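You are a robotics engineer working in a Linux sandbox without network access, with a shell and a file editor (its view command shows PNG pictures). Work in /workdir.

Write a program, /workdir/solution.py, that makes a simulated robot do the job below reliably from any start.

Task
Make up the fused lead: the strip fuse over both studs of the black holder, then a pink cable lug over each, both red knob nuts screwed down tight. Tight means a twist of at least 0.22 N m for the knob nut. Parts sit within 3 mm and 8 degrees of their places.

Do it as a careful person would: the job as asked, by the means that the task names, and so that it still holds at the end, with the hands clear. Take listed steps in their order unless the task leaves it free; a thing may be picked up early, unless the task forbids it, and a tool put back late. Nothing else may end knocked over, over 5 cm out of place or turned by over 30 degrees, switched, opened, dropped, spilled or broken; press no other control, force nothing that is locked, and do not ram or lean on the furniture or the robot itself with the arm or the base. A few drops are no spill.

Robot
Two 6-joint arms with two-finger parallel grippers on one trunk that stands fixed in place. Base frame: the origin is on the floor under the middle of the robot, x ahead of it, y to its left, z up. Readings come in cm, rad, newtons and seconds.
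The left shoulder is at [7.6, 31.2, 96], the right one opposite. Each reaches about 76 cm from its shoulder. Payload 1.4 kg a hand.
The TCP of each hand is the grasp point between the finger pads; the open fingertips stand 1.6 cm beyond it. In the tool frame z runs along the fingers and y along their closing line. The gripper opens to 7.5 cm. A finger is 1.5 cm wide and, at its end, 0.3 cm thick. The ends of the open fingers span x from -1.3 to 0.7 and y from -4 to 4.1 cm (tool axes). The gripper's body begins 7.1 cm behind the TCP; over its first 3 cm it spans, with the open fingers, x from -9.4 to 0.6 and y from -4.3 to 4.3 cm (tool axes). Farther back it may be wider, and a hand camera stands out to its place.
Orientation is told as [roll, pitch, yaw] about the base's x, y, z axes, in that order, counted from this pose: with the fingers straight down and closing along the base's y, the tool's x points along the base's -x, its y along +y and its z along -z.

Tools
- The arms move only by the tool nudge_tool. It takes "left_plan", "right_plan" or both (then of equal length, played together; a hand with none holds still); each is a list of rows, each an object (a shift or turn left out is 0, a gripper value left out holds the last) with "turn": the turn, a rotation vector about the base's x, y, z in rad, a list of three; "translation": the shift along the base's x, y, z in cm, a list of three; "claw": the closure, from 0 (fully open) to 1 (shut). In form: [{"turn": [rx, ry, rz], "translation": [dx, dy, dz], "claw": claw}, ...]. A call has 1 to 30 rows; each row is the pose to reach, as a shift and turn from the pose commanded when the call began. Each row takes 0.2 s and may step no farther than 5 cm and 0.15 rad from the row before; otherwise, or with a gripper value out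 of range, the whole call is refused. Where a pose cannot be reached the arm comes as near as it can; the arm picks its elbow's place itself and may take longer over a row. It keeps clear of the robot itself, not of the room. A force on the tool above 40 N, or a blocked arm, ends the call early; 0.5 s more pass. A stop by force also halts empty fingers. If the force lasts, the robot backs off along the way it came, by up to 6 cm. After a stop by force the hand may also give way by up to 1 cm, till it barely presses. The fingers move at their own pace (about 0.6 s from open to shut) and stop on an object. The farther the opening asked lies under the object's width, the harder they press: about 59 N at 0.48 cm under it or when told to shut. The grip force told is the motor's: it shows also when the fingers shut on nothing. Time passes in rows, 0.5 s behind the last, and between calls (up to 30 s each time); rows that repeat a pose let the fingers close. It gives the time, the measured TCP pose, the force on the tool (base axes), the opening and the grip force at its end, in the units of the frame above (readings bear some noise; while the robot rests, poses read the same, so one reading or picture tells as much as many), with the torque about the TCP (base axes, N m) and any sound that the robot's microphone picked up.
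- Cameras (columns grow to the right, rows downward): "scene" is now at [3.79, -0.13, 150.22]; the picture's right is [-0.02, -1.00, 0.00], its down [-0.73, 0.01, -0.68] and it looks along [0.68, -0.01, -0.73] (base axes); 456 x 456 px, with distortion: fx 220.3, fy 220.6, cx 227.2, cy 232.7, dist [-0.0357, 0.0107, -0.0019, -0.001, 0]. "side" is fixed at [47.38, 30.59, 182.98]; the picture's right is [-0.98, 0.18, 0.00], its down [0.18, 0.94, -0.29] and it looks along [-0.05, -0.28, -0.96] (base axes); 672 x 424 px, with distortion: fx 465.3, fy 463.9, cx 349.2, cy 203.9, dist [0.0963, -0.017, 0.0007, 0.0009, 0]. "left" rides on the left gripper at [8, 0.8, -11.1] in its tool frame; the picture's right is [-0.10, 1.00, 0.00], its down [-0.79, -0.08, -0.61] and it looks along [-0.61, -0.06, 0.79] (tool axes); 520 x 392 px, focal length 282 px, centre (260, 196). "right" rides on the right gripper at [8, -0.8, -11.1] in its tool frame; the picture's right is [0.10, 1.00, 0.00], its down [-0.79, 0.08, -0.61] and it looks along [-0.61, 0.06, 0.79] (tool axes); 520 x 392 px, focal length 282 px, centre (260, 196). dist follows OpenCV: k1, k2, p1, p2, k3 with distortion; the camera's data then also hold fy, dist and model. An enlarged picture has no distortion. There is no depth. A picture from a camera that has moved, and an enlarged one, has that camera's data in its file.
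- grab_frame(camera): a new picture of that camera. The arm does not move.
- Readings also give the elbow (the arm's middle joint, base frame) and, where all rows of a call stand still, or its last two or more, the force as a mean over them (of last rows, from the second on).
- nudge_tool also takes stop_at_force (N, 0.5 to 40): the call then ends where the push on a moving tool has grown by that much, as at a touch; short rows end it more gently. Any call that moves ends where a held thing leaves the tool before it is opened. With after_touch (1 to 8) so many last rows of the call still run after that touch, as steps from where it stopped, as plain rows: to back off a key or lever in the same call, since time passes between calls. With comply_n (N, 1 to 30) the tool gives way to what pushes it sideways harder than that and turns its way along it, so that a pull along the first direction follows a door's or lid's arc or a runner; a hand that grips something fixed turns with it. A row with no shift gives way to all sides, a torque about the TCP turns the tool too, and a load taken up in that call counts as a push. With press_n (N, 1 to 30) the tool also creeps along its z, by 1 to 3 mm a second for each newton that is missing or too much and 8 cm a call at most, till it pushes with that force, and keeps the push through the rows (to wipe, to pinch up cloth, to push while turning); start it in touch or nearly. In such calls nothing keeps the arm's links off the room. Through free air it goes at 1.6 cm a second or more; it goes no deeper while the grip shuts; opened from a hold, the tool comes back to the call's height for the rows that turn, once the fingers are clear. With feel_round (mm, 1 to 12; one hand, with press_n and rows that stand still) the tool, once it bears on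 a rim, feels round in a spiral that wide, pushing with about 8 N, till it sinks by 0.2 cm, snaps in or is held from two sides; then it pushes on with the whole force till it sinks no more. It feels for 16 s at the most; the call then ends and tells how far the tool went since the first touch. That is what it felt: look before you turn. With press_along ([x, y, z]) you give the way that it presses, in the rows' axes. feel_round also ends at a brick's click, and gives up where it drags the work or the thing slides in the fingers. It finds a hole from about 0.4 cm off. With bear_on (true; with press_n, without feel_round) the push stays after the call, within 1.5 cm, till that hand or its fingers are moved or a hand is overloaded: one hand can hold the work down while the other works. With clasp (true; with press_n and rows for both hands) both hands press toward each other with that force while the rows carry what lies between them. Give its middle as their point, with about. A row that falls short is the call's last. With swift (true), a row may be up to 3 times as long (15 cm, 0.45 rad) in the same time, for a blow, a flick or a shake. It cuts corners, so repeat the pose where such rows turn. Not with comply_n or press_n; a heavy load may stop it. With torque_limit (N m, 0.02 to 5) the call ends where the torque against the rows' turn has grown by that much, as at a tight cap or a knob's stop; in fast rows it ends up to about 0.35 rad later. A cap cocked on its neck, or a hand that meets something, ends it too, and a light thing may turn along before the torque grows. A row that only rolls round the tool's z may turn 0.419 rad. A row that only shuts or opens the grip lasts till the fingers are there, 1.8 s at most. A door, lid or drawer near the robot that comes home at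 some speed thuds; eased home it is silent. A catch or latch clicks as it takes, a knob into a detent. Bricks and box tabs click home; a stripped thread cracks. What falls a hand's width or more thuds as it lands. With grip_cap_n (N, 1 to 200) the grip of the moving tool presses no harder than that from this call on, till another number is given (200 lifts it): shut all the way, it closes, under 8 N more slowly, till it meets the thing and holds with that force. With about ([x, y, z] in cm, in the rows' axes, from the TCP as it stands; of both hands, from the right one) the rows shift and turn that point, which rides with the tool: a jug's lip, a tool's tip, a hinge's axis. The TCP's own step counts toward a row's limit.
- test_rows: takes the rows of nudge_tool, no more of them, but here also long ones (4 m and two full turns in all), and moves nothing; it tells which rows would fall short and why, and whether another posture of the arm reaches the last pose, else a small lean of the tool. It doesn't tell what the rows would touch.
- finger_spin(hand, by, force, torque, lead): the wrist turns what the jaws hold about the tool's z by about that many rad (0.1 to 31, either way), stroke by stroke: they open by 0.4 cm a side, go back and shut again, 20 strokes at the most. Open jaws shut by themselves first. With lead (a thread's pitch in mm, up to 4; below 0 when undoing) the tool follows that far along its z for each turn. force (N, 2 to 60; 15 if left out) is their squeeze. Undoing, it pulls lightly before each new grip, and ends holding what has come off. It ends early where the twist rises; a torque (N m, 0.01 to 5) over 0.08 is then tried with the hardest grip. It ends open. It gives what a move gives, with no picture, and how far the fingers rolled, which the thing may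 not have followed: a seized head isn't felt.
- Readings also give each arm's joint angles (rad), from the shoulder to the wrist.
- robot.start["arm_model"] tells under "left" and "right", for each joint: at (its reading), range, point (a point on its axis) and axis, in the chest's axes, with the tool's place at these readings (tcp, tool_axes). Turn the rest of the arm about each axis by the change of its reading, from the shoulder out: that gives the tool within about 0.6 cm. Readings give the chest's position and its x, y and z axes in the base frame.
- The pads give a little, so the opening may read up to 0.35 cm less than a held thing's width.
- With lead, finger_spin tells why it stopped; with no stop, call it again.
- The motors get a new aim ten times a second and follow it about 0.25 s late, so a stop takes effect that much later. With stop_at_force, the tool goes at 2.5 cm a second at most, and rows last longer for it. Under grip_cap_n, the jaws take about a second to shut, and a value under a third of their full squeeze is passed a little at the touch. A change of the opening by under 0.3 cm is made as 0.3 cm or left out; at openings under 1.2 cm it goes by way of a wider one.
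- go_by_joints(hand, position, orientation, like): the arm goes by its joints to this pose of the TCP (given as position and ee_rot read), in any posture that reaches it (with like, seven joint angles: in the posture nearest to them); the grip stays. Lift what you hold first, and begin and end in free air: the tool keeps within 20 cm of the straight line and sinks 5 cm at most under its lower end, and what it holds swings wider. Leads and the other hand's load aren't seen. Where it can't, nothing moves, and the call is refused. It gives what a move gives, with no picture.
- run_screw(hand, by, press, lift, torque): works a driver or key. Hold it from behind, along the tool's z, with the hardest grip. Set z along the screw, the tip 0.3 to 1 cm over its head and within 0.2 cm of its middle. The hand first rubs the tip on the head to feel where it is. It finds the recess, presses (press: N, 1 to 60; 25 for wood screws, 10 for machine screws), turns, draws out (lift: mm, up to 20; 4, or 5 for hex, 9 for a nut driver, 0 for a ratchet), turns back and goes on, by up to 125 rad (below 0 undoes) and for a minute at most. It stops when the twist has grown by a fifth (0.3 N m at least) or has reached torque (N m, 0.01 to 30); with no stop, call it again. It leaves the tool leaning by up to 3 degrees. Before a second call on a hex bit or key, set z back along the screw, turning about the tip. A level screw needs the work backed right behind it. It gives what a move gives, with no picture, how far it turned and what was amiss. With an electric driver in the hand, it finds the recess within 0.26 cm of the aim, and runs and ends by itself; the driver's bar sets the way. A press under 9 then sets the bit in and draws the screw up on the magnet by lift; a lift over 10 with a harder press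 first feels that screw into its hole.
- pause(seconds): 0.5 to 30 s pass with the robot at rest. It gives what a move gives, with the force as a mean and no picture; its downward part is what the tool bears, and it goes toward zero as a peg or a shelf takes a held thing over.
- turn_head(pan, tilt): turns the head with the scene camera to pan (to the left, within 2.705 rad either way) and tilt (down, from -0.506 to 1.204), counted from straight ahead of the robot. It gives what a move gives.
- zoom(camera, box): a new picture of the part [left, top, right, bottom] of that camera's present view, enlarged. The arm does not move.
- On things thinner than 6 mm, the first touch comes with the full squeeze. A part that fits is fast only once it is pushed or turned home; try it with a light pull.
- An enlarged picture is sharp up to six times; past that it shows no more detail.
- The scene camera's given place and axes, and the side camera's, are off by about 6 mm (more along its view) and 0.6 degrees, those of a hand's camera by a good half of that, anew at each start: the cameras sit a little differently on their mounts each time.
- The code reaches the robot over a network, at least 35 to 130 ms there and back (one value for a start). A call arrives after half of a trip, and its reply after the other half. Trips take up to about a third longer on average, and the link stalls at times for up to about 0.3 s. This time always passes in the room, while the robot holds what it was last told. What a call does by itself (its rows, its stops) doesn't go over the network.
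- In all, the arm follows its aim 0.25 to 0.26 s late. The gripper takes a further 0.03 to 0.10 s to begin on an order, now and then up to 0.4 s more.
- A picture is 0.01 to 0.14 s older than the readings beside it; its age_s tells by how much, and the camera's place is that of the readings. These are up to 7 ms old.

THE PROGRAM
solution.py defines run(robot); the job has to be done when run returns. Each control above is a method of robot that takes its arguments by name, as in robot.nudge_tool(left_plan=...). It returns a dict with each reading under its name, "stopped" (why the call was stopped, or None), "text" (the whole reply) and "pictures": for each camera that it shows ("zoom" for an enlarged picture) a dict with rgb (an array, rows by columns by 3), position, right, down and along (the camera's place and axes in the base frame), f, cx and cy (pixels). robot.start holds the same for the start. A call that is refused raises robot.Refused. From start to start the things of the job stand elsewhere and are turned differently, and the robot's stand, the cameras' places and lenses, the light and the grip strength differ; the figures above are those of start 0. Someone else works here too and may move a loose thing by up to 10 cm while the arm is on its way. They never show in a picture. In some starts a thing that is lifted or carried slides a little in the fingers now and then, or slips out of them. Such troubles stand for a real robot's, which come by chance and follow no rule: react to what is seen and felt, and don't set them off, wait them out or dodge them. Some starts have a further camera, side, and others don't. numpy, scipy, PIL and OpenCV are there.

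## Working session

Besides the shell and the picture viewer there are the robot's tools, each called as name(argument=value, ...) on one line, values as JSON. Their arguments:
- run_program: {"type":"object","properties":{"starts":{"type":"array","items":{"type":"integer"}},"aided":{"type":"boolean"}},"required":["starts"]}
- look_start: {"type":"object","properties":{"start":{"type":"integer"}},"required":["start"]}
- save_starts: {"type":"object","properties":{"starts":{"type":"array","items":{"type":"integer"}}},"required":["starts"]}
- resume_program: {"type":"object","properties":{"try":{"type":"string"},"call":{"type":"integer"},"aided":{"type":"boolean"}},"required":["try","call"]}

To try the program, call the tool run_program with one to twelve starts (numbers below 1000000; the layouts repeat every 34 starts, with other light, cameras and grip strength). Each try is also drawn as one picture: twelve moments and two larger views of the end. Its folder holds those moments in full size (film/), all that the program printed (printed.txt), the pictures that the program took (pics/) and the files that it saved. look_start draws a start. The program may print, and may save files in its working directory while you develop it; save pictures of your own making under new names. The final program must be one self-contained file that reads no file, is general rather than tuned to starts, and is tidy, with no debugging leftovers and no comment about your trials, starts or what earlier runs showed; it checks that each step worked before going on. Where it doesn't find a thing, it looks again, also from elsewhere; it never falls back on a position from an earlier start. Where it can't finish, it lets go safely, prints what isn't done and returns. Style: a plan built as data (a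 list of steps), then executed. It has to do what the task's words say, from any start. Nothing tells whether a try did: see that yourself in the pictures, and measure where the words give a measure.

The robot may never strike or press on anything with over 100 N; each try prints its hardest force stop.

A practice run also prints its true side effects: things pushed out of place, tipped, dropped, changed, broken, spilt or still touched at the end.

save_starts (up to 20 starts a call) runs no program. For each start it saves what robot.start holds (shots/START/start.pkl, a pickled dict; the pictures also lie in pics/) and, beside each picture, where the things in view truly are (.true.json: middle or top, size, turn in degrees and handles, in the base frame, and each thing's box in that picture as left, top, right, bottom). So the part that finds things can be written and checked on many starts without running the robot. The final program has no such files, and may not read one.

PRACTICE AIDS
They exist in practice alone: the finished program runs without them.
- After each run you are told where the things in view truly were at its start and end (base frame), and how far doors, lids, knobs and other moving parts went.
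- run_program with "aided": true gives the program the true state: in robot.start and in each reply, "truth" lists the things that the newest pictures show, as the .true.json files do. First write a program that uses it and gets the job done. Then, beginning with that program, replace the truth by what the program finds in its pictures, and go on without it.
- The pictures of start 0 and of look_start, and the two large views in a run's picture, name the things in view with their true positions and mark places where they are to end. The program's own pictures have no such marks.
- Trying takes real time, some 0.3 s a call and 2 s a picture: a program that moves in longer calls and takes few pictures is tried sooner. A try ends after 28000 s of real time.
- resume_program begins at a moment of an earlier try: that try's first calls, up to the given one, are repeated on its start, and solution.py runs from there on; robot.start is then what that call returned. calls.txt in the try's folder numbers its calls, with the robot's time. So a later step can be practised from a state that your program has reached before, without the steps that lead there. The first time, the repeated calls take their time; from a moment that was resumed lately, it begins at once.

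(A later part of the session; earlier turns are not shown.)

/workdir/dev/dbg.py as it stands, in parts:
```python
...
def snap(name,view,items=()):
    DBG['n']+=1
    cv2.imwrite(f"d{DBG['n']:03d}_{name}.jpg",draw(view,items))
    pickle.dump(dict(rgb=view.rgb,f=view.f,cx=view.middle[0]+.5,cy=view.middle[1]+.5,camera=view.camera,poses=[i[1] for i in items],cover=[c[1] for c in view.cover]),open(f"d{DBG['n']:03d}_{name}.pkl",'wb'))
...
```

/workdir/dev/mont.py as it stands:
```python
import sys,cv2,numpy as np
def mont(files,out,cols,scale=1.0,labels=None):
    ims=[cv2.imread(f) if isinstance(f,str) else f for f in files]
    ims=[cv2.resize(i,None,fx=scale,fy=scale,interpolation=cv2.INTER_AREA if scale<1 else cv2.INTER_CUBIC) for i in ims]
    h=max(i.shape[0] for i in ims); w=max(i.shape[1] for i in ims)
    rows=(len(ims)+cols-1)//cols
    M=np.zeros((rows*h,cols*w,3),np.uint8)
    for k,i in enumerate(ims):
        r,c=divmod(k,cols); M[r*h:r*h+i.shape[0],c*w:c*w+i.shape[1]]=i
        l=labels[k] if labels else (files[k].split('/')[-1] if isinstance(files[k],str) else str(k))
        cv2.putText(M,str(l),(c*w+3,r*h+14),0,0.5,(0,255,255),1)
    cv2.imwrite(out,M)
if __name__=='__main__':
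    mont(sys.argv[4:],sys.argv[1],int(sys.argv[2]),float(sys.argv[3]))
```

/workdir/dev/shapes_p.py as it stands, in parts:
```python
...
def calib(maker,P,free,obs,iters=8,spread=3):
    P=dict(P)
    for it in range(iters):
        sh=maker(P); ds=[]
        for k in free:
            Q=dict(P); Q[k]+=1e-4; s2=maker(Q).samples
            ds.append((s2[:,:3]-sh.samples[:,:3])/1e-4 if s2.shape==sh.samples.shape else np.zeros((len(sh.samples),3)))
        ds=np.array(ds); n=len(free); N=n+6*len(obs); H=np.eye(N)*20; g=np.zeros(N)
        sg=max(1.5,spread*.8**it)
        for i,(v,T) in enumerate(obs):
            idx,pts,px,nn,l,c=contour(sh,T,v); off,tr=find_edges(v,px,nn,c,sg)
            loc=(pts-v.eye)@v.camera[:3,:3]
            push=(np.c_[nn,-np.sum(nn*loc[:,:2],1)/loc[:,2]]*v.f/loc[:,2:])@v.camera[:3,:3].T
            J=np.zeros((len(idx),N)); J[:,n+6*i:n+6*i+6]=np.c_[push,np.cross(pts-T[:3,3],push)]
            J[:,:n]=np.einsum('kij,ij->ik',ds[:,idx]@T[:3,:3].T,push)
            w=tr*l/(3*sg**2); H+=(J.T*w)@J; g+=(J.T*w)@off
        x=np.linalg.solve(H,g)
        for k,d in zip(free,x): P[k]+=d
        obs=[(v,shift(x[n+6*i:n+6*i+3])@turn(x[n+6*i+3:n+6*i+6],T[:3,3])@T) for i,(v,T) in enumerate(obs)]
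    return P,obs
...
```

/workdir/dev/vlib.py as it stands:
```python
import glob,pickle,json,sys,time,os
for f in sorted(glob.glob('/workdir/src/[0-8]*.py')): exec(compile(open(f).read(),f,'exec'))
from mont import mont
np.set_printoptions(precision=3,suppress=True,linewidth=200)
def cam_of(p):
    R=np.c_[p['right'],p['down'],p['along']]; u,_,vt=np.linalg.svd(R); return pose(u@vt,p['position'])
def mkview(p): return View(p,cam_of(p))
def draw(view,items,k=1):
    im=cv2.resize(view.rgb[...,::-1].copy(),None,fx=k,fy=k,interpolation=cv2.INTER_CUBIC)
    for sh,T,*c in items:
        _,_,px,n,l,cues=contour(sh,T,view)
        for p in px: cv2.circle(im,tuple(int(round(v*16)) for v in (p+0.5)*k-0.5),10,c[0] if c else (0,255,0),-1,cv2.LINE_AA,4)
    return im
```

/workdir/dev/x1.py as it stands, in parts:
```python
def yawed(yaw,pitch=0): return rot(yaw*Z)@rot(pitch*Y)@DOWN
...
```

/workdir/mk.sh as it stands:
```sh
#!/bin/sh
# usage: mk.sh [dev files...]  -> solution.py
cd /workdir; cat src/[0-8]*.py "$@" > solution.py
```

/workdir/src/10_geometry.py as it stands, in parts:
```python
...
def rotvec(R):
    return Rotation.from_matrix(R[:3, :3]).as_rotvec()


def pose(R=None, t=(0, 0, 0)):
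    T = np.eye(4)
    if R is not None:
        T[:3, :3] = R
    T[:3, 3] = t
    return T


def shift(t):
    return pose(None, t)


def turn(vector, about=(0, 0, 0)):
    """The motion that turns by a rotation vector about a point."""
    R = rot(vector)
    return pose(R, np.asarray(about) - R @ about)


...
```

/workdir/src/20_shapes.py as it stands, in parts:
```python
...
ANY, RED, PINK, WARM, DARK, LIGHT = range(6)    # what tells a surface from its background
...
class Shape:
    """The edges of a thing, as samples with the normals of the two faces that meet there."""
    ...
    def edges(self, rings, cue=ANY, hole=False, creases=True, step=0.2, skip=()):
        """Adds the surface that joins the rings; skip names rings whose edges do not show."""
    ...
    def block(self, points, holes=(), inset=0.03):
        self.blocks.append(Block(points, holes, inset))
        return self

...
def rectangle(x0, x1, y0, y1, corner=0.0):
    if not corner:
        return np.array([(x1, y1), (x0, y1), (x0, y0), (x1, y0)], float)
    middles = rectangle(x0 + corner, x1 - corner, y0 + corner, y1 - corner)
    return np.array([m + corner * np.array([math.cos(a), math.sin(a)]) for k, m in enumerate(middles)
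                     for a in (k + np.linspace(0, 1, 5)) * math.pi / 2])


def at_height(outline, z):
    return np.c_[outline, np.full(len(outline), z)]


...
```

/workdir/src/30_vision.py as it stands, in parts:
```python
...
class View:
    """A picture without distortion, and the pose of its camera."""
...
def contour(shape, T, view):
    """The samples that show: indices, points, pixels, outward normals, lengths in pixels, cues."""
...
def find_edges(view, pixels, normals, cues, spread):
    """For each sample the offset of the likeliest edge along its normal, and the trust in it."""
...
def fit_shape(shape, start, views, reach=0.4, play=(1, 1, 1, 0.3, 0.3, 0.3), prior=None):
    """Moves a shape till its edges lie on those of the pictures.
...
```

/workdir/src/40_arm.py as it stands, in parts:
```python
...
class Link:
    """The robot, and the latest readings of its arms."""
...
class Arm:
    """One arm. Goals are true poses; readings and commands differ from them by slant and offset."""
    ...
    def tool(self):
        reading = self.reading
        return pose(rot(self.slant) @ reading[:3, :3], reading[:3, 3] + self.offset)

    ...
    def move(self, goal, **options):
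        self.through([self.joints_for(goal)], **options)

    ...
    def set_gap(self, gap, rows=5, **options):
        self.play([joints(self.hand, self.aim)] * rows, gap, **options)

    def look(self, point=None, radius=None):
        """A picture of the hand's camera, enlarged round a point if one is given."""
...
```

run_program(starts=[24], aided=true)

```text
start 24: the program crashed; ended at 31 s after 20 calls; force stops 0; side effects: fh fuse is still touched; picture: runs/010_start24/film.png
truly, at the start (base frame, cm): strip fuse middle [44.5, -17.0, 80.9], turned -90.0 degrees; crimped ring lug middle [36.7, 3.0, 80.0], turned 90.0 degrees; crimped ring lug middle [32.9, -16.2, 80.0], turned 30.0 degrees; knob nut middle [39.3, 20.5, 80.6], turned -43.0 degrees; knob nut middle [27.1, 5.3, 80.6], turned 32.0 degrees; short power cable middle [42.4, -10.6, 79.9]; short power cable middle [36.8, 14.0, 79.9]; fused lead pallet middle [37.0, 2.0, 79.1], turned -90.0 degrees; strip fuse holder middle [42.5, 2.0, 81.3], turned -90.0 degrees; direction switch middle [61.1, 24.1, 82.6], slid to 0.0 (shut 0.0, open 0.9); electric screwdriver middle [61.5, 23.8, 80.2], turned -83.0 degrees; screwdriver cord middle [68.6, -16.8, 78.5]
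truly, at the end (base frame, cm): strip fuse middle [44.4, -17.2, 88.1], turned -91.0 degrees; crimped ring lug middle [36.7, 3.0, 80.0], turned 90.0 degrees; crimped ring lug middle [32.9, -16.2, 80.0], turned 30.0 degrees; knob nut middle [39.3, 20.5, 80.6], turned -43.0 degrees; knob nut middle [27.1, 5.3, 80.6], turned 32.0 degrees; short power cable middle [42.4, -10.6, 79.9]; strip fuse holder middle [42.5, 2.0, 81.3], turned -90.0 degrees; fused lead pallet middle [37.0, 2.0, 79.1], turned -90.0 degrees; screwdriver cord middle [68.6, -16.8, 78.5]; short power cable middle [36.8, 14.0, 79.9]; screwdriver bit middle [59.5, 37.9, 80.2], turned to -0.0 degrees (shut 0.0, open 360.0); electric screwdriver middle [61.5, 23.8, 80.2], turned -83.0 degrees; torque ring middle [60.0, 33.8, 80.2], turned to -0.0 degrees (shut -60.0, open 60.0)
truly, parts that move: direction switch slides from 0 (shut) to 9 (open) mm: 0 at the start, 0 to 0 on the way, 0 at the end; screwdriver bit turns from 0 (shut) to 360 (open) degrees: -0 at the start, -0 to -0 on the way, -0 at the end; torque ring turns from -60 (shut) to 60 (open) degrees: -0 at the start, -0 to -0 on the way, -0 at the end; screwdriver trigger turns from 0 (shut) to 6 (open) degrees: -0 at the start, -0 to -0 on the way, -0 at the end
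<class 'list'> [{'name': 'strip fuse', 'centre': [44.5, -17.0, 80.9], 'size': [8.4, 2.3, 1.4], 'yaw': -90.0, 'tilt': 0, 'foot_top_z': [80.2, 81.6]}, {'name': 'crimped ring lug', 'centre': [36.7, 3.0, 80.0], 'size': 
mount [-0.57  0.11  0.65] [-0.39  0.12  0.17] 0.40351707075896953
calib [-1.39  1.56  0.62] [ 0.44 -0.43 -0.16] 0.6024604086321358
fuse moved [ 0.48 -0.44 -0.17] [-0.92 -0.36 -0.61] 0.75
fuse moved [ 0.02  0.01 -0.01] [-0.02 -0.19 -0.07] 0.72
grasp err [0.04 0.02 0.01] [ 0.18  0.19 -0.12] [-2.25 -3.88  1.86 -1.64  1.43  0.54]
gap 2.74 60.5
fuse_held moved [ 0.09 -0.07 -0.01] [-0.01  0.02 -1.18] 0.72
Traceback (most recent call last):
  File "solution.py", line 691, in run
    place(R,FUSE,held,H,shift(PAD_TOP*Z),(0,0,.5),4.5,'fuse')
    ~~~~~^^^^^^^^^^^^^^^^^^^^^^^^^^^^^^^^^^^^^^^^^^^^^^^^^^^^
  File "solution.py", line 658, in place
    arm.move(shift((top+4)*Z)@H@seat@inv(held),rest=2)
    ~~~~~~~~^^^^^^^^^^^^^^^^^^^^^^^^^^^^^^^^^^^^^^^^^^
  File "solution.py", line 549, in move
    self.through([self.joints_for(goal)], **options)
    ~~~~~~~~~~~~^^^^^^^^^^^^^^^^^^^^^^^^^^^^^^^^^^^^
  File "solution.py", line 546, in through
    self.play(path[1:] + path[-1:] * rest, **options)
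    ~~~~~~~~~^^^^^^^^^^^^^^^^^^^^^^^^^^^^^^^^^^^^^^^^
  File "solution.py", line 527, in play
    reply = self.link.call("nudge_tool", **{f"{self.hand}_plan": rows}, **options)
  File "solution.py", line 475, in call
    reply = getattr(self.robot, control)(**arguments)
Refused: row 6 steps farther than a row can; nothing moved
```

```bash
cd /workdir && python3 dev/mont.py dev/m1.png 3 1.1 runs/010_start24/d0*.jpg
```

```text
(no output)
```

View /workdir/dev/m1.png

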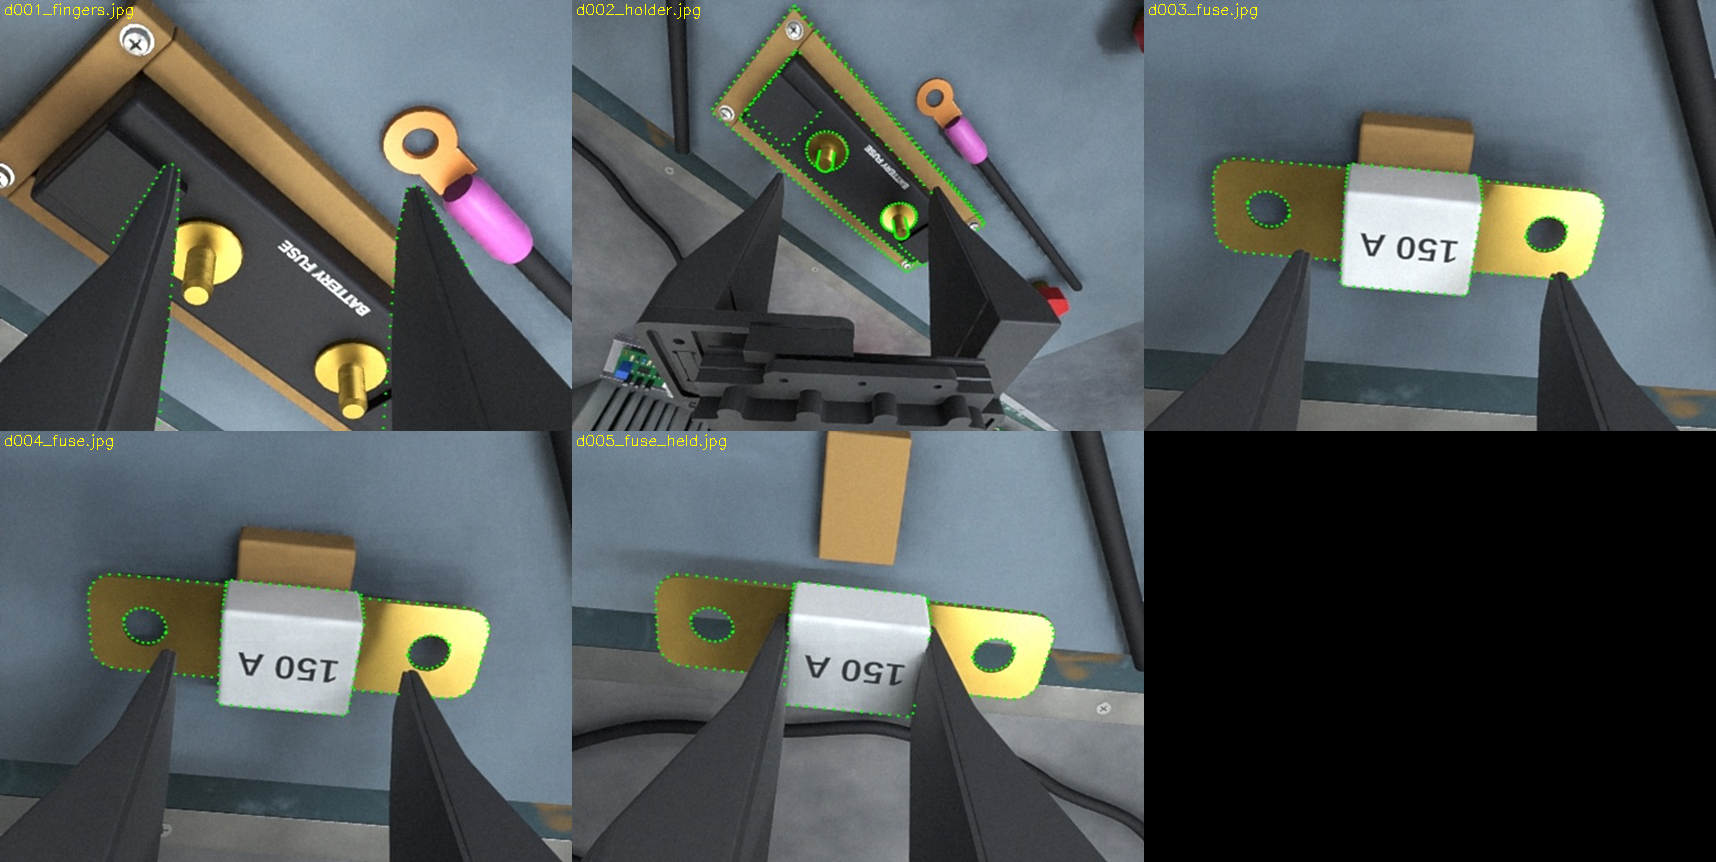

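```bash
cd /workdir && cat > dev/x3.py <<'E'
def run(robot):
    link=Link(robot); L,R=Arm(link,'left'),Arm(link,'right')
    for arm,s in((L,1),(R,-1)):
        arm.move(pose(yawed(0,-.15),(27,s*24,88)),rest=3)
    for arm,s in((L,1),(R,-1)):
        for gap in(7.5,4,1.6):
            arm.set_gap(gap,6)
            v=arm.look(arm.tool[:3,3]+arm.tool[:3,2]*.3,4.2 if gap>5 else 3)
            v.camera=arm.mount.copy()
            snap(f'{arm.hand}_{arm.gap:.2f}',v)
E
./mk.sh dev/dbg.py dev/x1.py dev/x3.py
```

```text
(no output)
```

run_program(starts=[18,20,23,30,31,19], aided=true)

```text
start 18: the program ran to its end; ended at 17 s after 14 calls; force stops 0; side effects: none; picture: runs/011_start18/film.png
truly, at the start (base frame, cm): strip fuse middle [39.5, -17.0, 80.9], turned -90.0 degrees; crimped ring lug middle [30.3, 2.0, 80.1], turned 55.0 degrees; crimped ring lug middle [33.2, 27.6, 80.2], turned 126.0 degrees; knob nut middle [31.8, -6.0, 80.6], turned -85.0 degrees; knob nut middle [25.5, 15.0, 80.6], turned -16.0 degrees; short power cable middle [30.1, 10.4, 79.9]; fused lead pallet middle [32.0, 2.0, 79.1], turned -90.0 degrees; strip fuse holder middle [37.5, 2.0, 81.3], turned -90.0 degrees; short power cable middle [26.7, 36.5, 79.2]; direction switch middle [56.1, 24.1, 82.6], slid to 0.0 (shut 0.0, open 0.9); electric screwdriver middle [56.5, 23.8, 80.2], turned -83.0 degrees; torque ring middle [55.0, 33.8, 80.2], turned to -0.0 degrees (shut -60.0, open 60.0); screwdriver trigger middle [58.1, 28.7, 80.2], turned to -0.0 degrees (shut 0.0, open 6.0); screwdriver bit middle [54.5, 37.9, 80.2], turned to -0.0 degrees (shut 0.0, open 360.0); air screwdriver bit middle [60.5, 35.1, 78.8], turned to -0.0 degrees (shut 0.0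, open 360.0); screwdriver cord middle [63.6, -16.8, 78.5]
truly, at the end (base frame, cm): strip fuse middle [39.5, -17.0, 80.9], turned -90.0 degrees; crimped ring lug middle [30.3, 2.0, 80.1], turned 55.0 degrees; crimped ring lug middle [33.2, 27.6, 80.2], turned 126.0 degrees; knob nut middle [31.8, -6.0, 80.6], turned -85.0 degrees; knob nut middle [25.5, 15.0, 80.6], turned -16.0 degrees; short power cable middle [26.7, 36.5, 79.2]; short power cable middle [30.1, 10.4, 79.9]; fused lead pallet middle [32.0, 2.0, 79.1], turned -90.0 degrees; strip fuse holder middle [37.5, 2.0, 81.3], turned -90.0 degrees; direction switch middle [56.1, 24.1, 82.6], slid to 0.0 (shut 0.0, open 0.9); electric screwdriver middle [56.5, 23.8, 80.2], turned -83.0 degrees; torque ring middle [55.0, 33.8, 80.2], turned to -0.0 degrees (shut -60.0, open 60.0); screwdriver bit middle [54.5, 37.9, 80.2], turned to -0.0 degrees (shut 0.0, open 360.0); screwdriver trigger middle [58.1, 28.7, 80.2], turned to -0.0 degrees (shut 0.0, open 6.0); air screwdriver bit middle [60.5, 35.1, 78.8], turned to -0.0 degrees (shut 0.0, open 360.0); screwdriver cord middle [63.6, -16.8, 78.5]
truly, parts that move: direction switch slides from 0 (shut) to 9 (open) mm: 0 at the start, 0 to 0 on the way, 0 at the end; torque ring turns from -60 (shut) to 60 (open) degrees: -0 at the start, -0 to -0 on the way, -0 at the end; screwdriver trigger turns from 0 (shut) to 6 (open) degrees: -0 at the start, -0 to -0 on the way, -0 at the end; screwdriver bit turns from 0 (shut) to 360 (open) degrees: -0 at the start, -0 to -0 on the way, -0 at the end; air screwdriver bit turns from 0 (shut) to 360 (open) degrees: -0 at the start, -0 to -0 on the way, -0 at the end

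start 20: the program ran to its end; ended at 17 s after 14 calls; force stops 0; side effects: none; picture: runs/011_start20/film.png
truly, at the start (base frame, cm): strip fuse middle [39.5, -12.0, 80.9], turned -90.0 degrees; crimped ring lug middle [20.0, -3.7, 80.0], turned -79.0 degrees; crimped ring lug middle [43.1, 13.9, 80.0], turned 104.0 degrees; knob nut middle [30.1, 28.4, 80.6], turned 92.0 degrees; knob nut middle [44.3, -0.8, 80.6], turned -58.0 degrees; short power cable middle [22.1, -14.5, 79.9]; strip fuse holder middle [37.5, 7.0, 81.3], turned -90.0 degrees; fused lead pallet middle [32.0, 7.0, 79.1], turned -90.0 degrees; short power cable middle [40.4, 24.6, 79.9]; direction switch middle [56.1, 29.1, 82.6], slid to 0.0 (shut 0.0, open 0.9); electric screwdriver middle [56.5, 28.8, 80.2], turned -83.0 degrees; screwdriver trigger middle [58.1, 33.7, 80.2], turned to -0.0 degrees (shut 0.0, open 6.0); torque ring middle [55.0, 38.8, 80.2], turned to -0.0 degrees (shut -60.0, open 60.0); screwdriver bit middle [54.5, 42.9, 80.2], turned to -0.0 degrees (shut 0.0, open 360.0); screwdriver cord middle [63.6, -11.8, 78.5]
truly, at the end (base frame, cm): strip fuse middle [39.5, -12.0, 80.9], turned -90.0 degrees; crimped ring lug middle [20.0, -3.7, 80.0], turned -79.0 degrees; crimped ring lug middle [43.1, 13.9, 80.0], turned 104.0 degrees; knob nut middle [30.1, 28.4, 80.6], turned 92.0 degrees; knob nut middle [44.3, -0.8, 80.6], turned -58.0 degrees; short power cable middle [22.1, -14.5, 79.9]; short power cable middle [40.4, 24.6, 79.9]; fused lead pallet middle [32.0, 7.0, 79.1], turned -90.0 degrees; strip fuse holder middle [37.5, 7.0, 81.3], turned -90.0 degrees; electric screwdriver middle [56.5, 28.8, 80.2], turned -83.0 degrees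; torque ring middle [55.0, 38.8, 80.2], turned to -0.0 degrees (shut -60.0, open 60.0); screwdriver trigger middle [58.1, 33.7, 80.2], turned to -0.0 degrees (shut 0.0, open 6.0); screwdriver bit middle [54.5, 42.9, 80.2], turned to -0.0 degrees (shut 0.0, open 360.0); air screwdriver bit middle [60.5, 40.1, 78.8], turned to -0.0 degrees (shut 0.0, open 360.0); screwdriver cord middle [63.6, -11.8, 78.5]; small panel lug middle [68.0, 30.9, 78.2], turned -171.0 degrees
truly, parts that move: direction switch slides from 0 (shut) to 9 (open) mm: 0 at the start, 0 to 0 on the way, 0 at the end; screwdriver trigger turns from 0 (shut) to 6 (open) degrees: -0 at the start, -0 to -0 on the way, -0 at the end; torque ring turns from -60 (shut) to 60 (open) degrees: -0 at the start, -0 to -0 on the way, -0 at the end; screwdriver bit turns from 0 (shut) to 360 (open) degrees: -0 at the start, -0 to -0 on the way, -0 at the end; air screwdriver bit turns from 0 (shut) to 360 (open) degrees: -0 at the start, -0 to -0 on the way, -0 at the end

start 23: the program ran to its end; ended at 17 s after 14 calls; force stops 0; side effects: none; picture: runs/011_start23/film.png
truly, at the start (base frame, cm): strip fuse middle [39.5, -12.0, 80.9], turned -90.0 degrees; crimped ring lug middle [33.0, 22.1, 80.0], turned -116.0 degrees; crimped ring lug middle [30.0, -13.6, 80.0], turned -81.0 degrees; knob nut middle [27.6, 4.6, 80.6], turned 53.0 degrees; knob nut middle [44.0, 28.0, 80.6], turned -34.0 degrees; short power cable middle [28.2, 12.2, 79.9]; strip fuse holder middle [37.5, 7.0, 81.3], turned -90.0 degrees; fused lead pallet middle [32.0, 7.0, 79.1], turned -90.0 degrees; short power cable middle [31.8, -24.5, 79.8]; direction switch middle [56.1, 29.1, 82.6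], slid to 0.0 (shut 0.0, open 0.9); electric screwdriver middle [56.5, 28.8, 80.2], turned -83.0 degrees; screwdriver trigger middle [58.1, 33.7, 80.2], turned to -0.0 degrees (shut 0.0, open 6.0); torque ring middle [55.0, 38.8, 80.2], turned to -0.0 degrees (shut -60.0, open 60.0); screwdriver bit middle [54.5, 42.9, 80.2], turned to -0.0 degrees (shut 0.0, open 360.0); screwdriver cord middle [63.6, -11.8, 78.5]
truly, at the end (base frame, cm): strip fuse middle [39.5, -12.0, 80.9], turned -90.0 degrees; crimped ring lug middle [33.0, 22.1, 80.0], turned -116.0 degrees; crimped ring lug middle [30.0, -13.6, 80.0], turned -81.0 degrees; knob nut middle [27.6, 4.6, 80.6], turned 53.0 degrees; knob nut middle [44.0, 28.0, 80.6], turned -34.0 degrees; short power cable middle [31.8, -24.5, 79.8]; short power cable middle [28.2, 12.2, 79.9]; fused lead pallet middle [32.0, 7.0, 79.1], turned -90.0 degrees; strip fuse holder middle [37.5, 7.0, 81.3], turned -90.0 degrees; direction switch middle [56.1, 29.1, 82.6], slid to 0.0 (shut 0.0, open 0.9); electric screwdriver middle [56.5, 28.8, 80.2], turned -83.0 degrees; torque ring middle [55.0, 38.8, 80.2], turned to -0.0 degrees (shut -60.0, open 60.0); screwdriver trigger middle [58.1, 33.7, 80.2], turned to -0.0 degrees (shut 0.0, open 6.0); screwdriver bit middle [54.5, 42.9, 80.2], turned to -0.0 degrees (shut 0.0, open 360.0); air screwdriver bit middle [60.5, 40.1, 78.8], turned to -0.0 degrees (shut 0.0, open 360.0); screwdriver cord middle [63.6, -11.8, 78.5]
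truly, parts that move: direction switch slides from 0 (shut) to 9 (open) mm: 0 at the start, 0 to 0 on the way, 0 at the end; screwdriver trigger turns from 0 (shut) to 6 (open) degrees: -0 at the start, -0 to -0 on the way, -0 at the end; torque ring turns from -60 (shut) to 60 (open) degrees: -0 at the start, -0 to -0 on the way, -0 at the end; screwdriver bit turns from 0 (shut) to 360 (open) degrees: -0 at the start, -0 to -0 on the way, -0 at the end; air screwdriver bit turns from 0 (shut) to 360 (open) degrees: -0 at the start, -0 to -0 on the way, -0 at the end

start 30: the program ran to its end; ended at 17 s after 14 calls; force stops 0; side effects: none; picture: runs/011_start30/film.png
truly, at the start (base frame, cm): strip fuse middle [44.5, -17.0, 80.9], turned -90.0 degrees; crimped ring lug middle [43.4, -9.6, 80.0], turned 161.0 degrees; crimped ring lug middle [29.1, -5.6, 80.0], turned -77.0 degrees; knob nut middle [49.4, -1.5, 80.6], turned -125.0 degrees; knob nut middle [24.6, 6.2, 80.6], turned -10.0 degrees; short power cable middle [31.6, -16.3, 79.9]; short power cable middle [33.1, -6.0, 80.1]; fused lead pallet middle [37.0, 2.0, 79.1], turned -90.0 degrees; strip fuse holder middle [42.5, 2.0, 81.3], turned -90.0 degrees; direction switch middle [61.1, 24.1, 82.6], slid to 0.0 (shut 0.0, open 0.9); electric screwdriver middle [61.5, 23.8, 80.2], turned -83.0 degrees; screwdriver cord middle [68.6, -16.8, 78.5]
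truly, at the end (base frame, cm): strip fuse middle [44.5, -17.0, 80.9], turned -90.0 degrees; crimped ring lug middle [43.4, -9.6, 80.0], turned 161.0 degrees; crimped ring lug middle [29.1, -5.6, 80.0], turned -77.0 degrees; knob nut middle [49.4, -1.5, 80.6], turned -125.0 degrees; knob nut middle [24.6, 6.2, 80.6], turned -10.0 degrees; short power cable middle [31.6, -16.3, 79.9]; short power cable middle [33.1, -6.0, 80.1]; fused lead pallet middle [37.0, 2.0, 79.1], turned -90.0 degrees; strip fuse holder middle [42.5, 2.0, 81.3], turned -90.0 degrees; direction switch middle [61.1, 24.1, 82.6], slid to 0.0 (shut 0.0, open 0.9); electric screwdriver middle [61.5, 23.8, 80.2], turned -83.0 degrees; torque ring middle [60.0, 33.8, 80.2], turned to -0.0 degrees (shut -60.0, open 60.0); screwdriver bit middle [59.5, 37.9, 80.2], turned to -0.0 degrees (shut 0.0, open 360.0); screwdriver trigger middle [63.1, 28.7, 80.2], turned to -0.0 degrees (shut 0.0, open 6.0); air screwdriver bit middle [65.5, 35.1, 78.8], turned to -0.0 degrees (shut 0.0, open 360.0); screwdriver cord middle [68.6, -16.8, 78.5]
truly, parts that move: direction switch slides from 0 (shut) to 9 (open) mm: 0 at the start, 0 to 0 on the way, 0 at the end; torque ring turns from -60 (shut) to 60 (open) degrees: -0 at the start, -0 to -0 on the way, -0 at the end; screwdriver bit turns from 0 (shut) to 360 (open) degrees: -0 at the start, -0 to -0 on the way, -0 at the end; screwdriver trigger turns from 0 (shut) to 6 (open) degrees: -0 at the start, -0 to -0 on the way, -0 at the end; air screwdriver bit turns from 0 (shut) to 360 (open) degrees: -0 at the start, -0 to -0 on the way, -0 at the end

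start 31: the program ran to its end; ended at 18 s after 14 calls; force stops 0; side effects: none; picture: runs/011_start31/film.png
truly, at the start (base frame, cm): strip fuse middle [44.5, -22.0, 80.9], turned -90.0 degrees; crimped ring lug middle [49.6, 24.0, 80.0], turned -149.0 degrees; crimped ring lug middle [49.5, 1.4, 80.1], turned -62.0 degrees; knob nut middle [33.2, -5.0, 80.6], turned 146.0 degrees; knob nut middle [24.6, 4.5, 80.6], turned 89.0 degrees; short power cable middle [40.2, 18.3, 79.9]; fused lead pallet middle [37.0, -3.0, 79.1], turned -90.0 degrees; strip fuse holder middle [42.5, -3.0, 81.3], turned -90.0 degrees; short power cable middle [54.6, -8.4, 79.3]; electric screwdriver middle [61.5, 18.8, 80.2], turned -83.0 degrees; torque ring middle [60.0, 28.8, 80.2], turned to -0.0 degrees (shut -60.0, open 60.0); screwdriver trigger middle [63.1, 23.7, 80.2], turned to -0.0 degrees (shut 0.0, open 6.0); screwdriver bit middle [59.5, 32.9, 80.2], turned to -0.0 degrees (shut 0.0, open 360.0); air screwdriver bit middle [65.5, 30.1, 78.8], turned to -0.0 degrees (shut 0.0, open 360.0)
truly, at the end (base frame, cm): strip fuse middle [44.5, -22.0, 80.9], turned -90.0 degrees; crimped ring lug middle [49.6, 24.0, 80.0], turned -149.0 degrees; crimped ring lug middle [49.5, 1.4, 80.1], turned -62.0 degrees; knob nut middle [33.2, -5.0, 80.6], turned 146.0 degrees; knob nut middle [24.6, 4.5, 80.6], turned 89.0 degrees; short power cable middle [40.2, 18.3, 79.9]; fused lead pallet middle [37.0, -3.0, 79.1], turned -90.0 degrees; strip fuse holder middle [42.5, -3.0, 81.3], turned -90.0 degrees; short power cable middle [54.6, -8.4, 79.3]; torque ring middle [60.0, 28.8, 80.2], turned to -0.0 degrees (shut -60.0, open 60.0); screwdriver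 bit middle [59.5, 32.9, 80.2], turned to -0.0 degrees (shut 0.0, open 360.0); electric screwdriver middle [61.5, 18.8, 80.2], turned -83.0 degrees; screwdriver trigger middle [63.1, 23.7, 80.2], turned to -0.0 degrees (shut 0.0, open 6.0); air screwdriver bit middle [65.5, 30.1, 78.8], turned to -0.0 degrees (shut 0.0, open 360.0); screwdriver cord middle [68.6, -21.8, 78.5]
truly, parts that move: torque ring turns from -60 (shut) to 60 (open) degrees: -0 at the start, -0 to -0 on the way, -0 at the end; screwdriver trigger turns from 0 (shut) to 6 (open) degrees: -0 at the start, -0 to -0 on the way, -0 at the end; screwdriver bit turns from 0 (shut) to 360 (open) degrees: -0 at the start, -0 to -0 on the way, -0 at the end; air screwdriver bit turns from 0 (shut) to 360 (open) degrees: -0 at the start, -0 to -0 on the way, -0 at the end

start 19: the program ran to its end; ended at 17 s after 14 calls; force stops 0; side effects: none; picture: runs/011_start19/film.png
truly, at the start (base frame, cm): strip fuse middle [39.5, -22.0, 80.9], turned -90.0 degrees; crimped ring lug middle [32.4, 7.5, 80.2], turned -14.0 degrees; crimped ring lug middle [35.2, 15.6, 80.0], turned 80.0 degrees; knob nut middle [32.0, -20.5, 80.6], turned -168.0 degrees; knob nut middle [19.8, 2.1, 80.6], turned -117.0 degrees; strip fuse holder middle [37.5, -3.0, 81.3], turned -90.0 degrees; fused lead pallet middle [32.0, -3.0, 79.1], turned -90.0 degrees; short power cable middle [43.3, 6.2, 79.8]; short power cable middle [37.1, 26.4, 79.8]; direction switch middle [56.1, 19.1, 82.6], slid to 0.0 (shut 0.0, open 0.9); electric screwdriver middle [56.5, 18.8, 80.2], turned -83.0 degrees; torque ring middle [55.0, 28.8, 80.2], turned to -0.0 degrees (shut -60.0, open 60.0); screwdriver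 trigger middle [58.1, 23.7, 80.2], turned to -0.0 degrees (shut 0.0, open 6.0); screwdriver cord middle [63.6, -21.8, 78.5]; screwdriver bit middle [54.5, 32.9, 80.2], turned to -0.0 degrees (shut 0.0, open 360.0)
truly, at the end (base frame, cm): strip fuse middle [39.5, -22.0, 80.9], turned -90.0 degrees; crimped ring lug middle [32.4, 7.5, 80.2], turned -14.0 degrees; crimped ring lug middle [35.2, 15.6, 80.0], turned 80.0 degrees; knob nut middle [32.0, -20.5, 80.6], turned -168.0 degrees; knob nut middle [19.8, 2.1, 80.6], turned -117.0 degrees; short power cable middle [37.1, 26.4, 79.8]; fused lead pallet middle [32.0, -3.0, 79.1], turned -90.0 degrees; strip fuse holder middle [37.5, -3.0, 81.3], turned -90.0 degrees; short power cable middle [43.3, 6.2, 79.8]; torque ring middle [55.0, 28.8, 80.2], turned to -0.0 degrees (shut -60.0, open 60.0); screwdriver bit middle [54.5, 32.9, 80.2], turned to -0.0 degrees (shut 0.0, open 360.0); electric screwdriver middle [56.5, 18.8, 80.2], turned -83.0 degrees; screwdriver trigger middle [58.1, 23.7, 80.2], turned to -0.0 degrees (shut 0.0, open 6.0); air screwdriver bit middle [60.5, 30.1, 78.8], turned to -0.0 degrees (shut 0.0, open 360.0); screwdriver cord middle [63.6, -21.8, 78.5]; aluminium chassis plate middle [62.0, 50.5, 82.7], turned -87.0 degrees
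truly, parts that move: direction switch slides from 0 (shut) to 9 (open) mm: 0 at the start, 0 to 0 on the way, 0 at the end; torque ring turns from -60 (shut) to 60 (open) degrees: -0 at the start, -0 to -0 on the way, -0 at the end; screwdriver trigger turns from 0 (shut) to 6 (open) degrees: -0 at the start, -0 to -0 on the way, -0 at the end; screwdriver bit turns from 0 (shut) to 360 (open) degrees: -0 at the start, -0 to -0 on the way, -0 at the end; air screwdriver bit turns from 0 (shut) to 360 (open) degrees: -0 at the start, -0 to -0 on the way, -0 at the end
```

```bash
cd /workdir && python3 dev/mont.py dev/m1.png 3 1.1 runs/011_start18/d0*.jpg runs/011_start31/d00[456]*.jpg; ls runs/011_start18/ | head -20
```

```text
calls.txt
d001_left_7.50.jpg
d001_left_7.50.pkl
d002_left_4.01.jpg
d002_left_4.01.pkl
d003_left_1.60.jpg
d003_left_1.60.pkl
d004_right_7.50.jpg
d004_right_7.50.pkl
d005_right_4.01.jpg
d005_right_4.01.pkl
d006_right_1.60.jpg
d006_right_1.60.pkl
film
film.png
pics
printed.txt
solution.py
```

View /workdir/dev/m1.png

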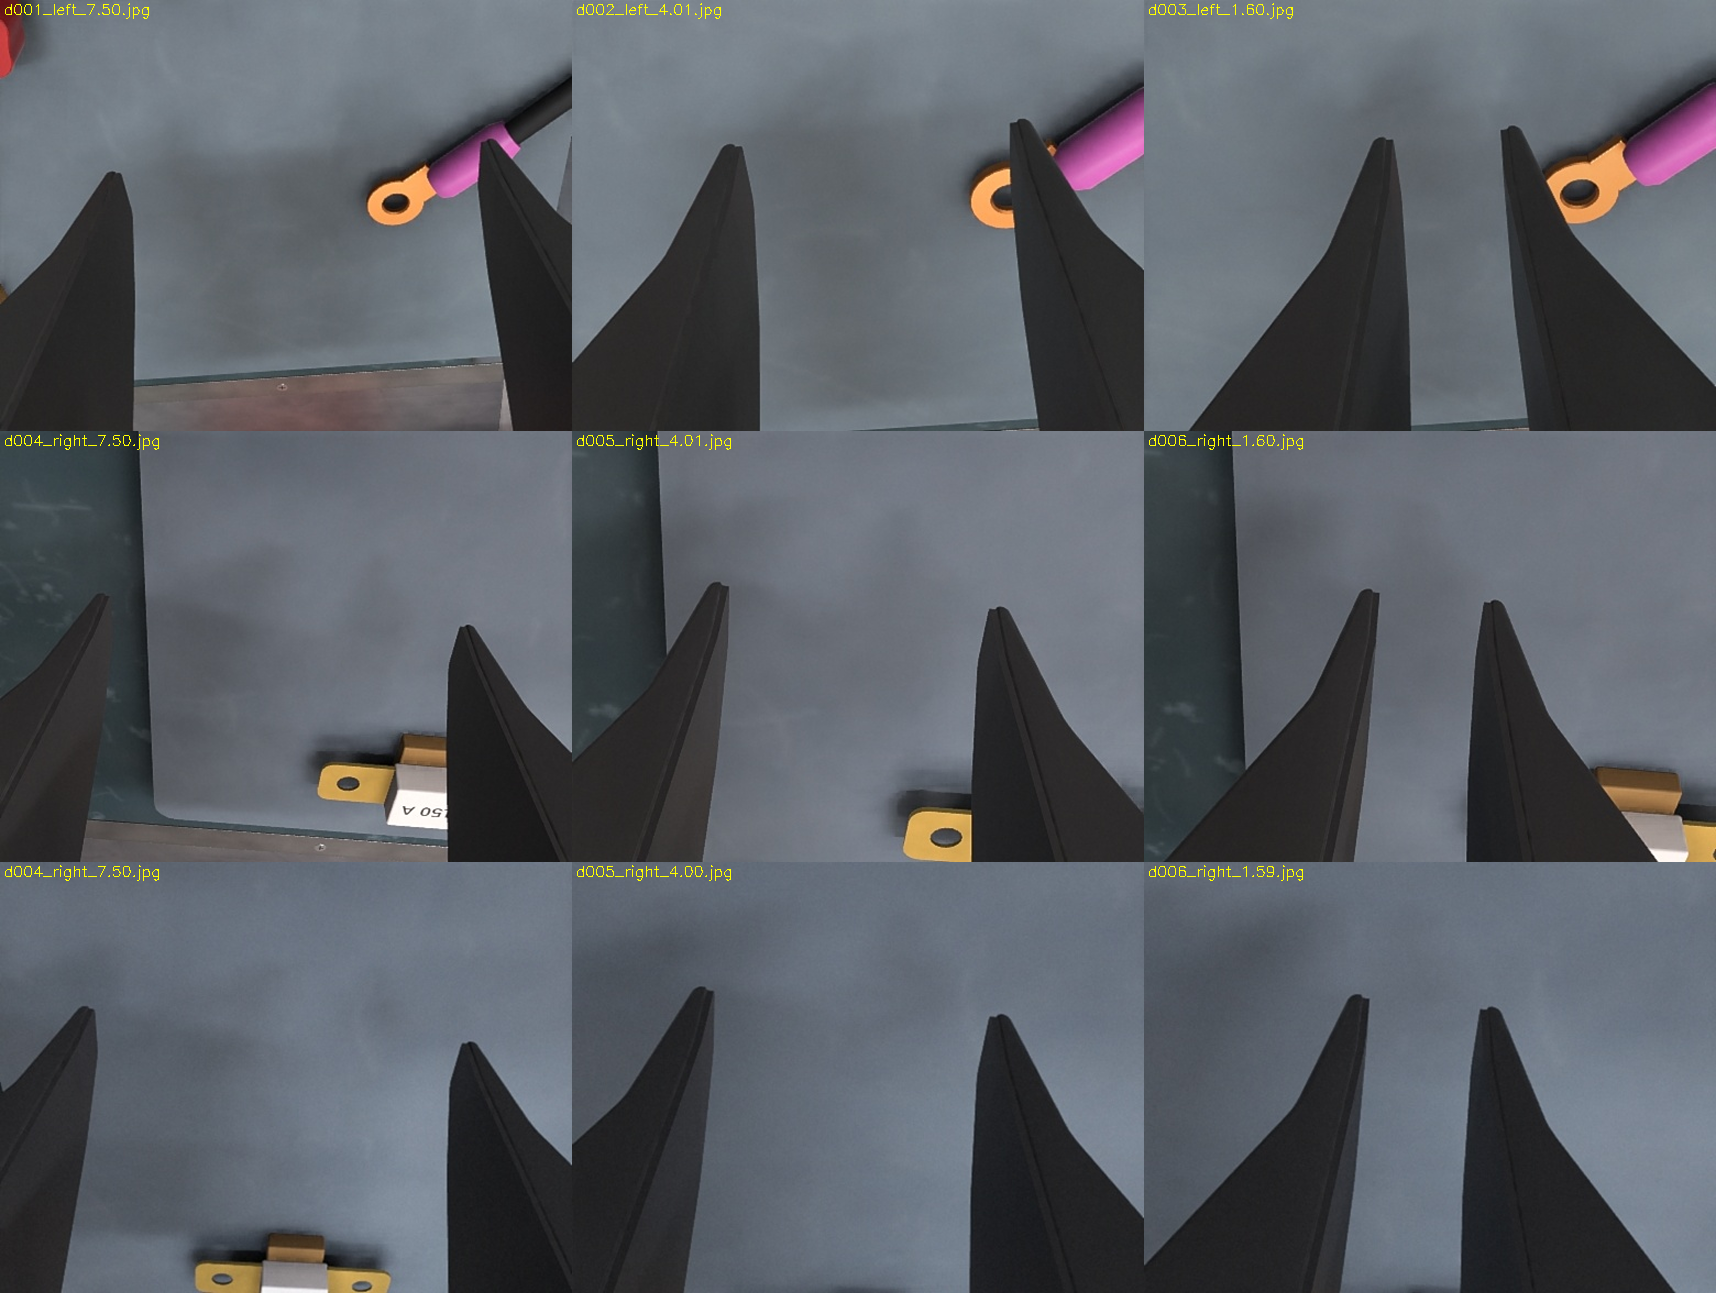

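```bash
cd /workdir/dev && cat > c3.py <<'E'
from vlib import *
P=dict(xf=0.62,xf3=.62,z0=1.6,b0=-0.6,t0=0.25,z1=0.4,b1=-1.9,t1=.48,z2=-0.9,b2=-3.3,t2=0.75,z3=-3,b3=-6,t3=1.7,i0=0,i1=0.,i2=0.,i3=0.05)
def fing(p,gap):
    s=Shape()
    for k in(-1,1):
        rs=[at_height(rectangle(p['b%d'%i],p['xf'],*sorted([k*(gap/2+p['i%d'%i]),k*(gap/2+p['t%d'%i])])),p['z%d'%i]) for i in range(4)]
        s.edges(rs,DARK,creases=False,skip=(1,2,3),step=.25)
        for i in range(3): s.block(rs[i:i+2])
    return s
groups=[]
for d in sorted(glob.glob('../runs/011_*')):
    for h in('left','right'):
        g=[]
        for f in sorted(glob.glob(f'{d}/d*_{h}_*.pkl')):
            p=pickle.load(open(f,'rb')); g.append((View(p,p['camera']),float(f.split('_')[-1][:-4])))
        groups.append(g)
def tips(v,gap):
    pass
Ts=[]
for g in groups:
    T=np.eye(4)
    for reach in (.7,.3):
        for v,gap in g[::-1]:
            T=fit_shape(fing(P,gap),T,[v],reach,(.3,.3,.3,.005,.005,.005),np.eye(4)).pose
    Ts.append(T)
free=['b0','t0','b1','t1','z2','b2','t2','b3','t3','i1','i2','i3','z0','xf']
for it in range(14):
    n=len(free); N=n+6*len(groups); H=np.eye(N)*5; gg=np.zeros(N); sg=max(1.5,5*.8**it); ms=[]
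    for i,(g,T) in enumerate(zip(groups,Ts)):
        sl=slice(n+6*i,n+6*i+6); st=1/np.square([.2,.2,.2,.006,.006,.006]); H[sl,sl]+=np.diag(st); gg[sl]-=st*np.r_[T[:3,3],rotvec(T)]
        for v,gap in g:
            sh=fing(P,gap); ds=[]
            for k in free:
                Q=dict(P); Q[k]+=1e-5; s2=fing(Q,gap).samples
                ds.append((s2[:,:3]-sh.samples[:,:3])/1e-5 if s2.shape==sh.samples.shape else np.zeros((len(sh.samples),3)))
            ds=np.array(ds)
            idx,pts,px,nn,l,c=contour(sh,T,v); off,tr=find_edges(v,px,nn,c,sg)
            loc=(pts-v.eye)@v.camera[:3,:3]
            push=(np.c_[nn,-np.sum(nn*loc[:,:2],1)/loc[:,2]]*v.f/loc[:,2:])@v.camera[:3,:3].T
            J=np.zeros((len(idx),N)); J[:,sl]=np.c_[push,np.cross(pts-T[:3,3],push)]
            J[:,:n]=np.einsum('kij,ij->ik',ds[:,idx]@T[:3,:3].T,push)
            w=tr*l/(3*sg**2)/10; H+=(J.T*w)@J; gg+=(J.T*w)@off; ms.append(tr@l/l.sum())
    x=np.linalg.solve(H,gg)
    for k,d in zip(free,x): P[k]+=d
    Ts=[shift(x[n+6*i:n+6*i+3])@turn(x[n+6*i+3:n+6*i+6],T[:3,3])@T for i,T in enumerate(Ts)]
print({k:round(float(v),3) for k,v in P.items()},np.mean(ms))
A=np.array([np.r_[T[:3,3],np.degrees(rotvec(T))] for T in Ts]); print(A,A.mean(0),A.std(0))
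for i,k in enumerate((0,1,9)):
    for j,(v,gap) in enumerate(groups[k]): cv2.imwrite(f'/tmp/f{i}{j}.png',draw(v,[(fing(P,gap),Ts[k])]))
E
time python3 c3.py && python3 mont.py m1.png 3 1.0 /tmp/f[01]?.png
```

```text
{'xf': 0.559, 'xf3': 0.62, 'z0': 1.64, 'b0': -0.501, 't0': 0.277, 'z1': 0.4, 'b1': -1.688, 't1': 0.499, 'z2': -1.086, 'b2': -2.989, 't2': 0.766, 'z3': -3.0, 'b3': -5.086, 't3': 1.566, 'i0': 0.0, 'i1': 0.002, 'i2': 0.08, 'i3': 0.276} 0.644809600228961
[[-0.131  0.26   0.19  -0.143  0.256 -0.168]
 [-0.685  0.011  0.234 -0.285 -0.072 -0.053]
 [-0.027 -0.03   0.077 -0.139  0.108  0.026]
 [ 0.333 -0.096 -0.57  -0.041 -0.022 -0.301]
 [-0.3    0.022  0.272 -0.084 -0.148 -0.165]
 [-0.271 -0.088  0.167  0.3   -0.091 -0.099]
 [ 0.718 -0.16  -0.38   0.061  0.071  0.09 ]
 [ 0.014  0.087  0.103  0.141  0.034 -0.151]
 [ 0.088  0.305 -0.409  0.067 -0.039 -0.167]
 [-0.034  0.056  0.14  -0.291  0.095 -0.032]
 [ 0.31   0.368 -0.056 -0.024 -0.089  0.001]
 [-0.002 -0.18  -0.205 -0.209 -0.026  0.33 ]] [ 0.001  0.046 -0.036 -0.054  0.006 -0.057] [0.339 0.173 0.273 0.169 0.107 0.155]
real	0m26.727s
user	0m26.463s
sys	0m0.189s
```

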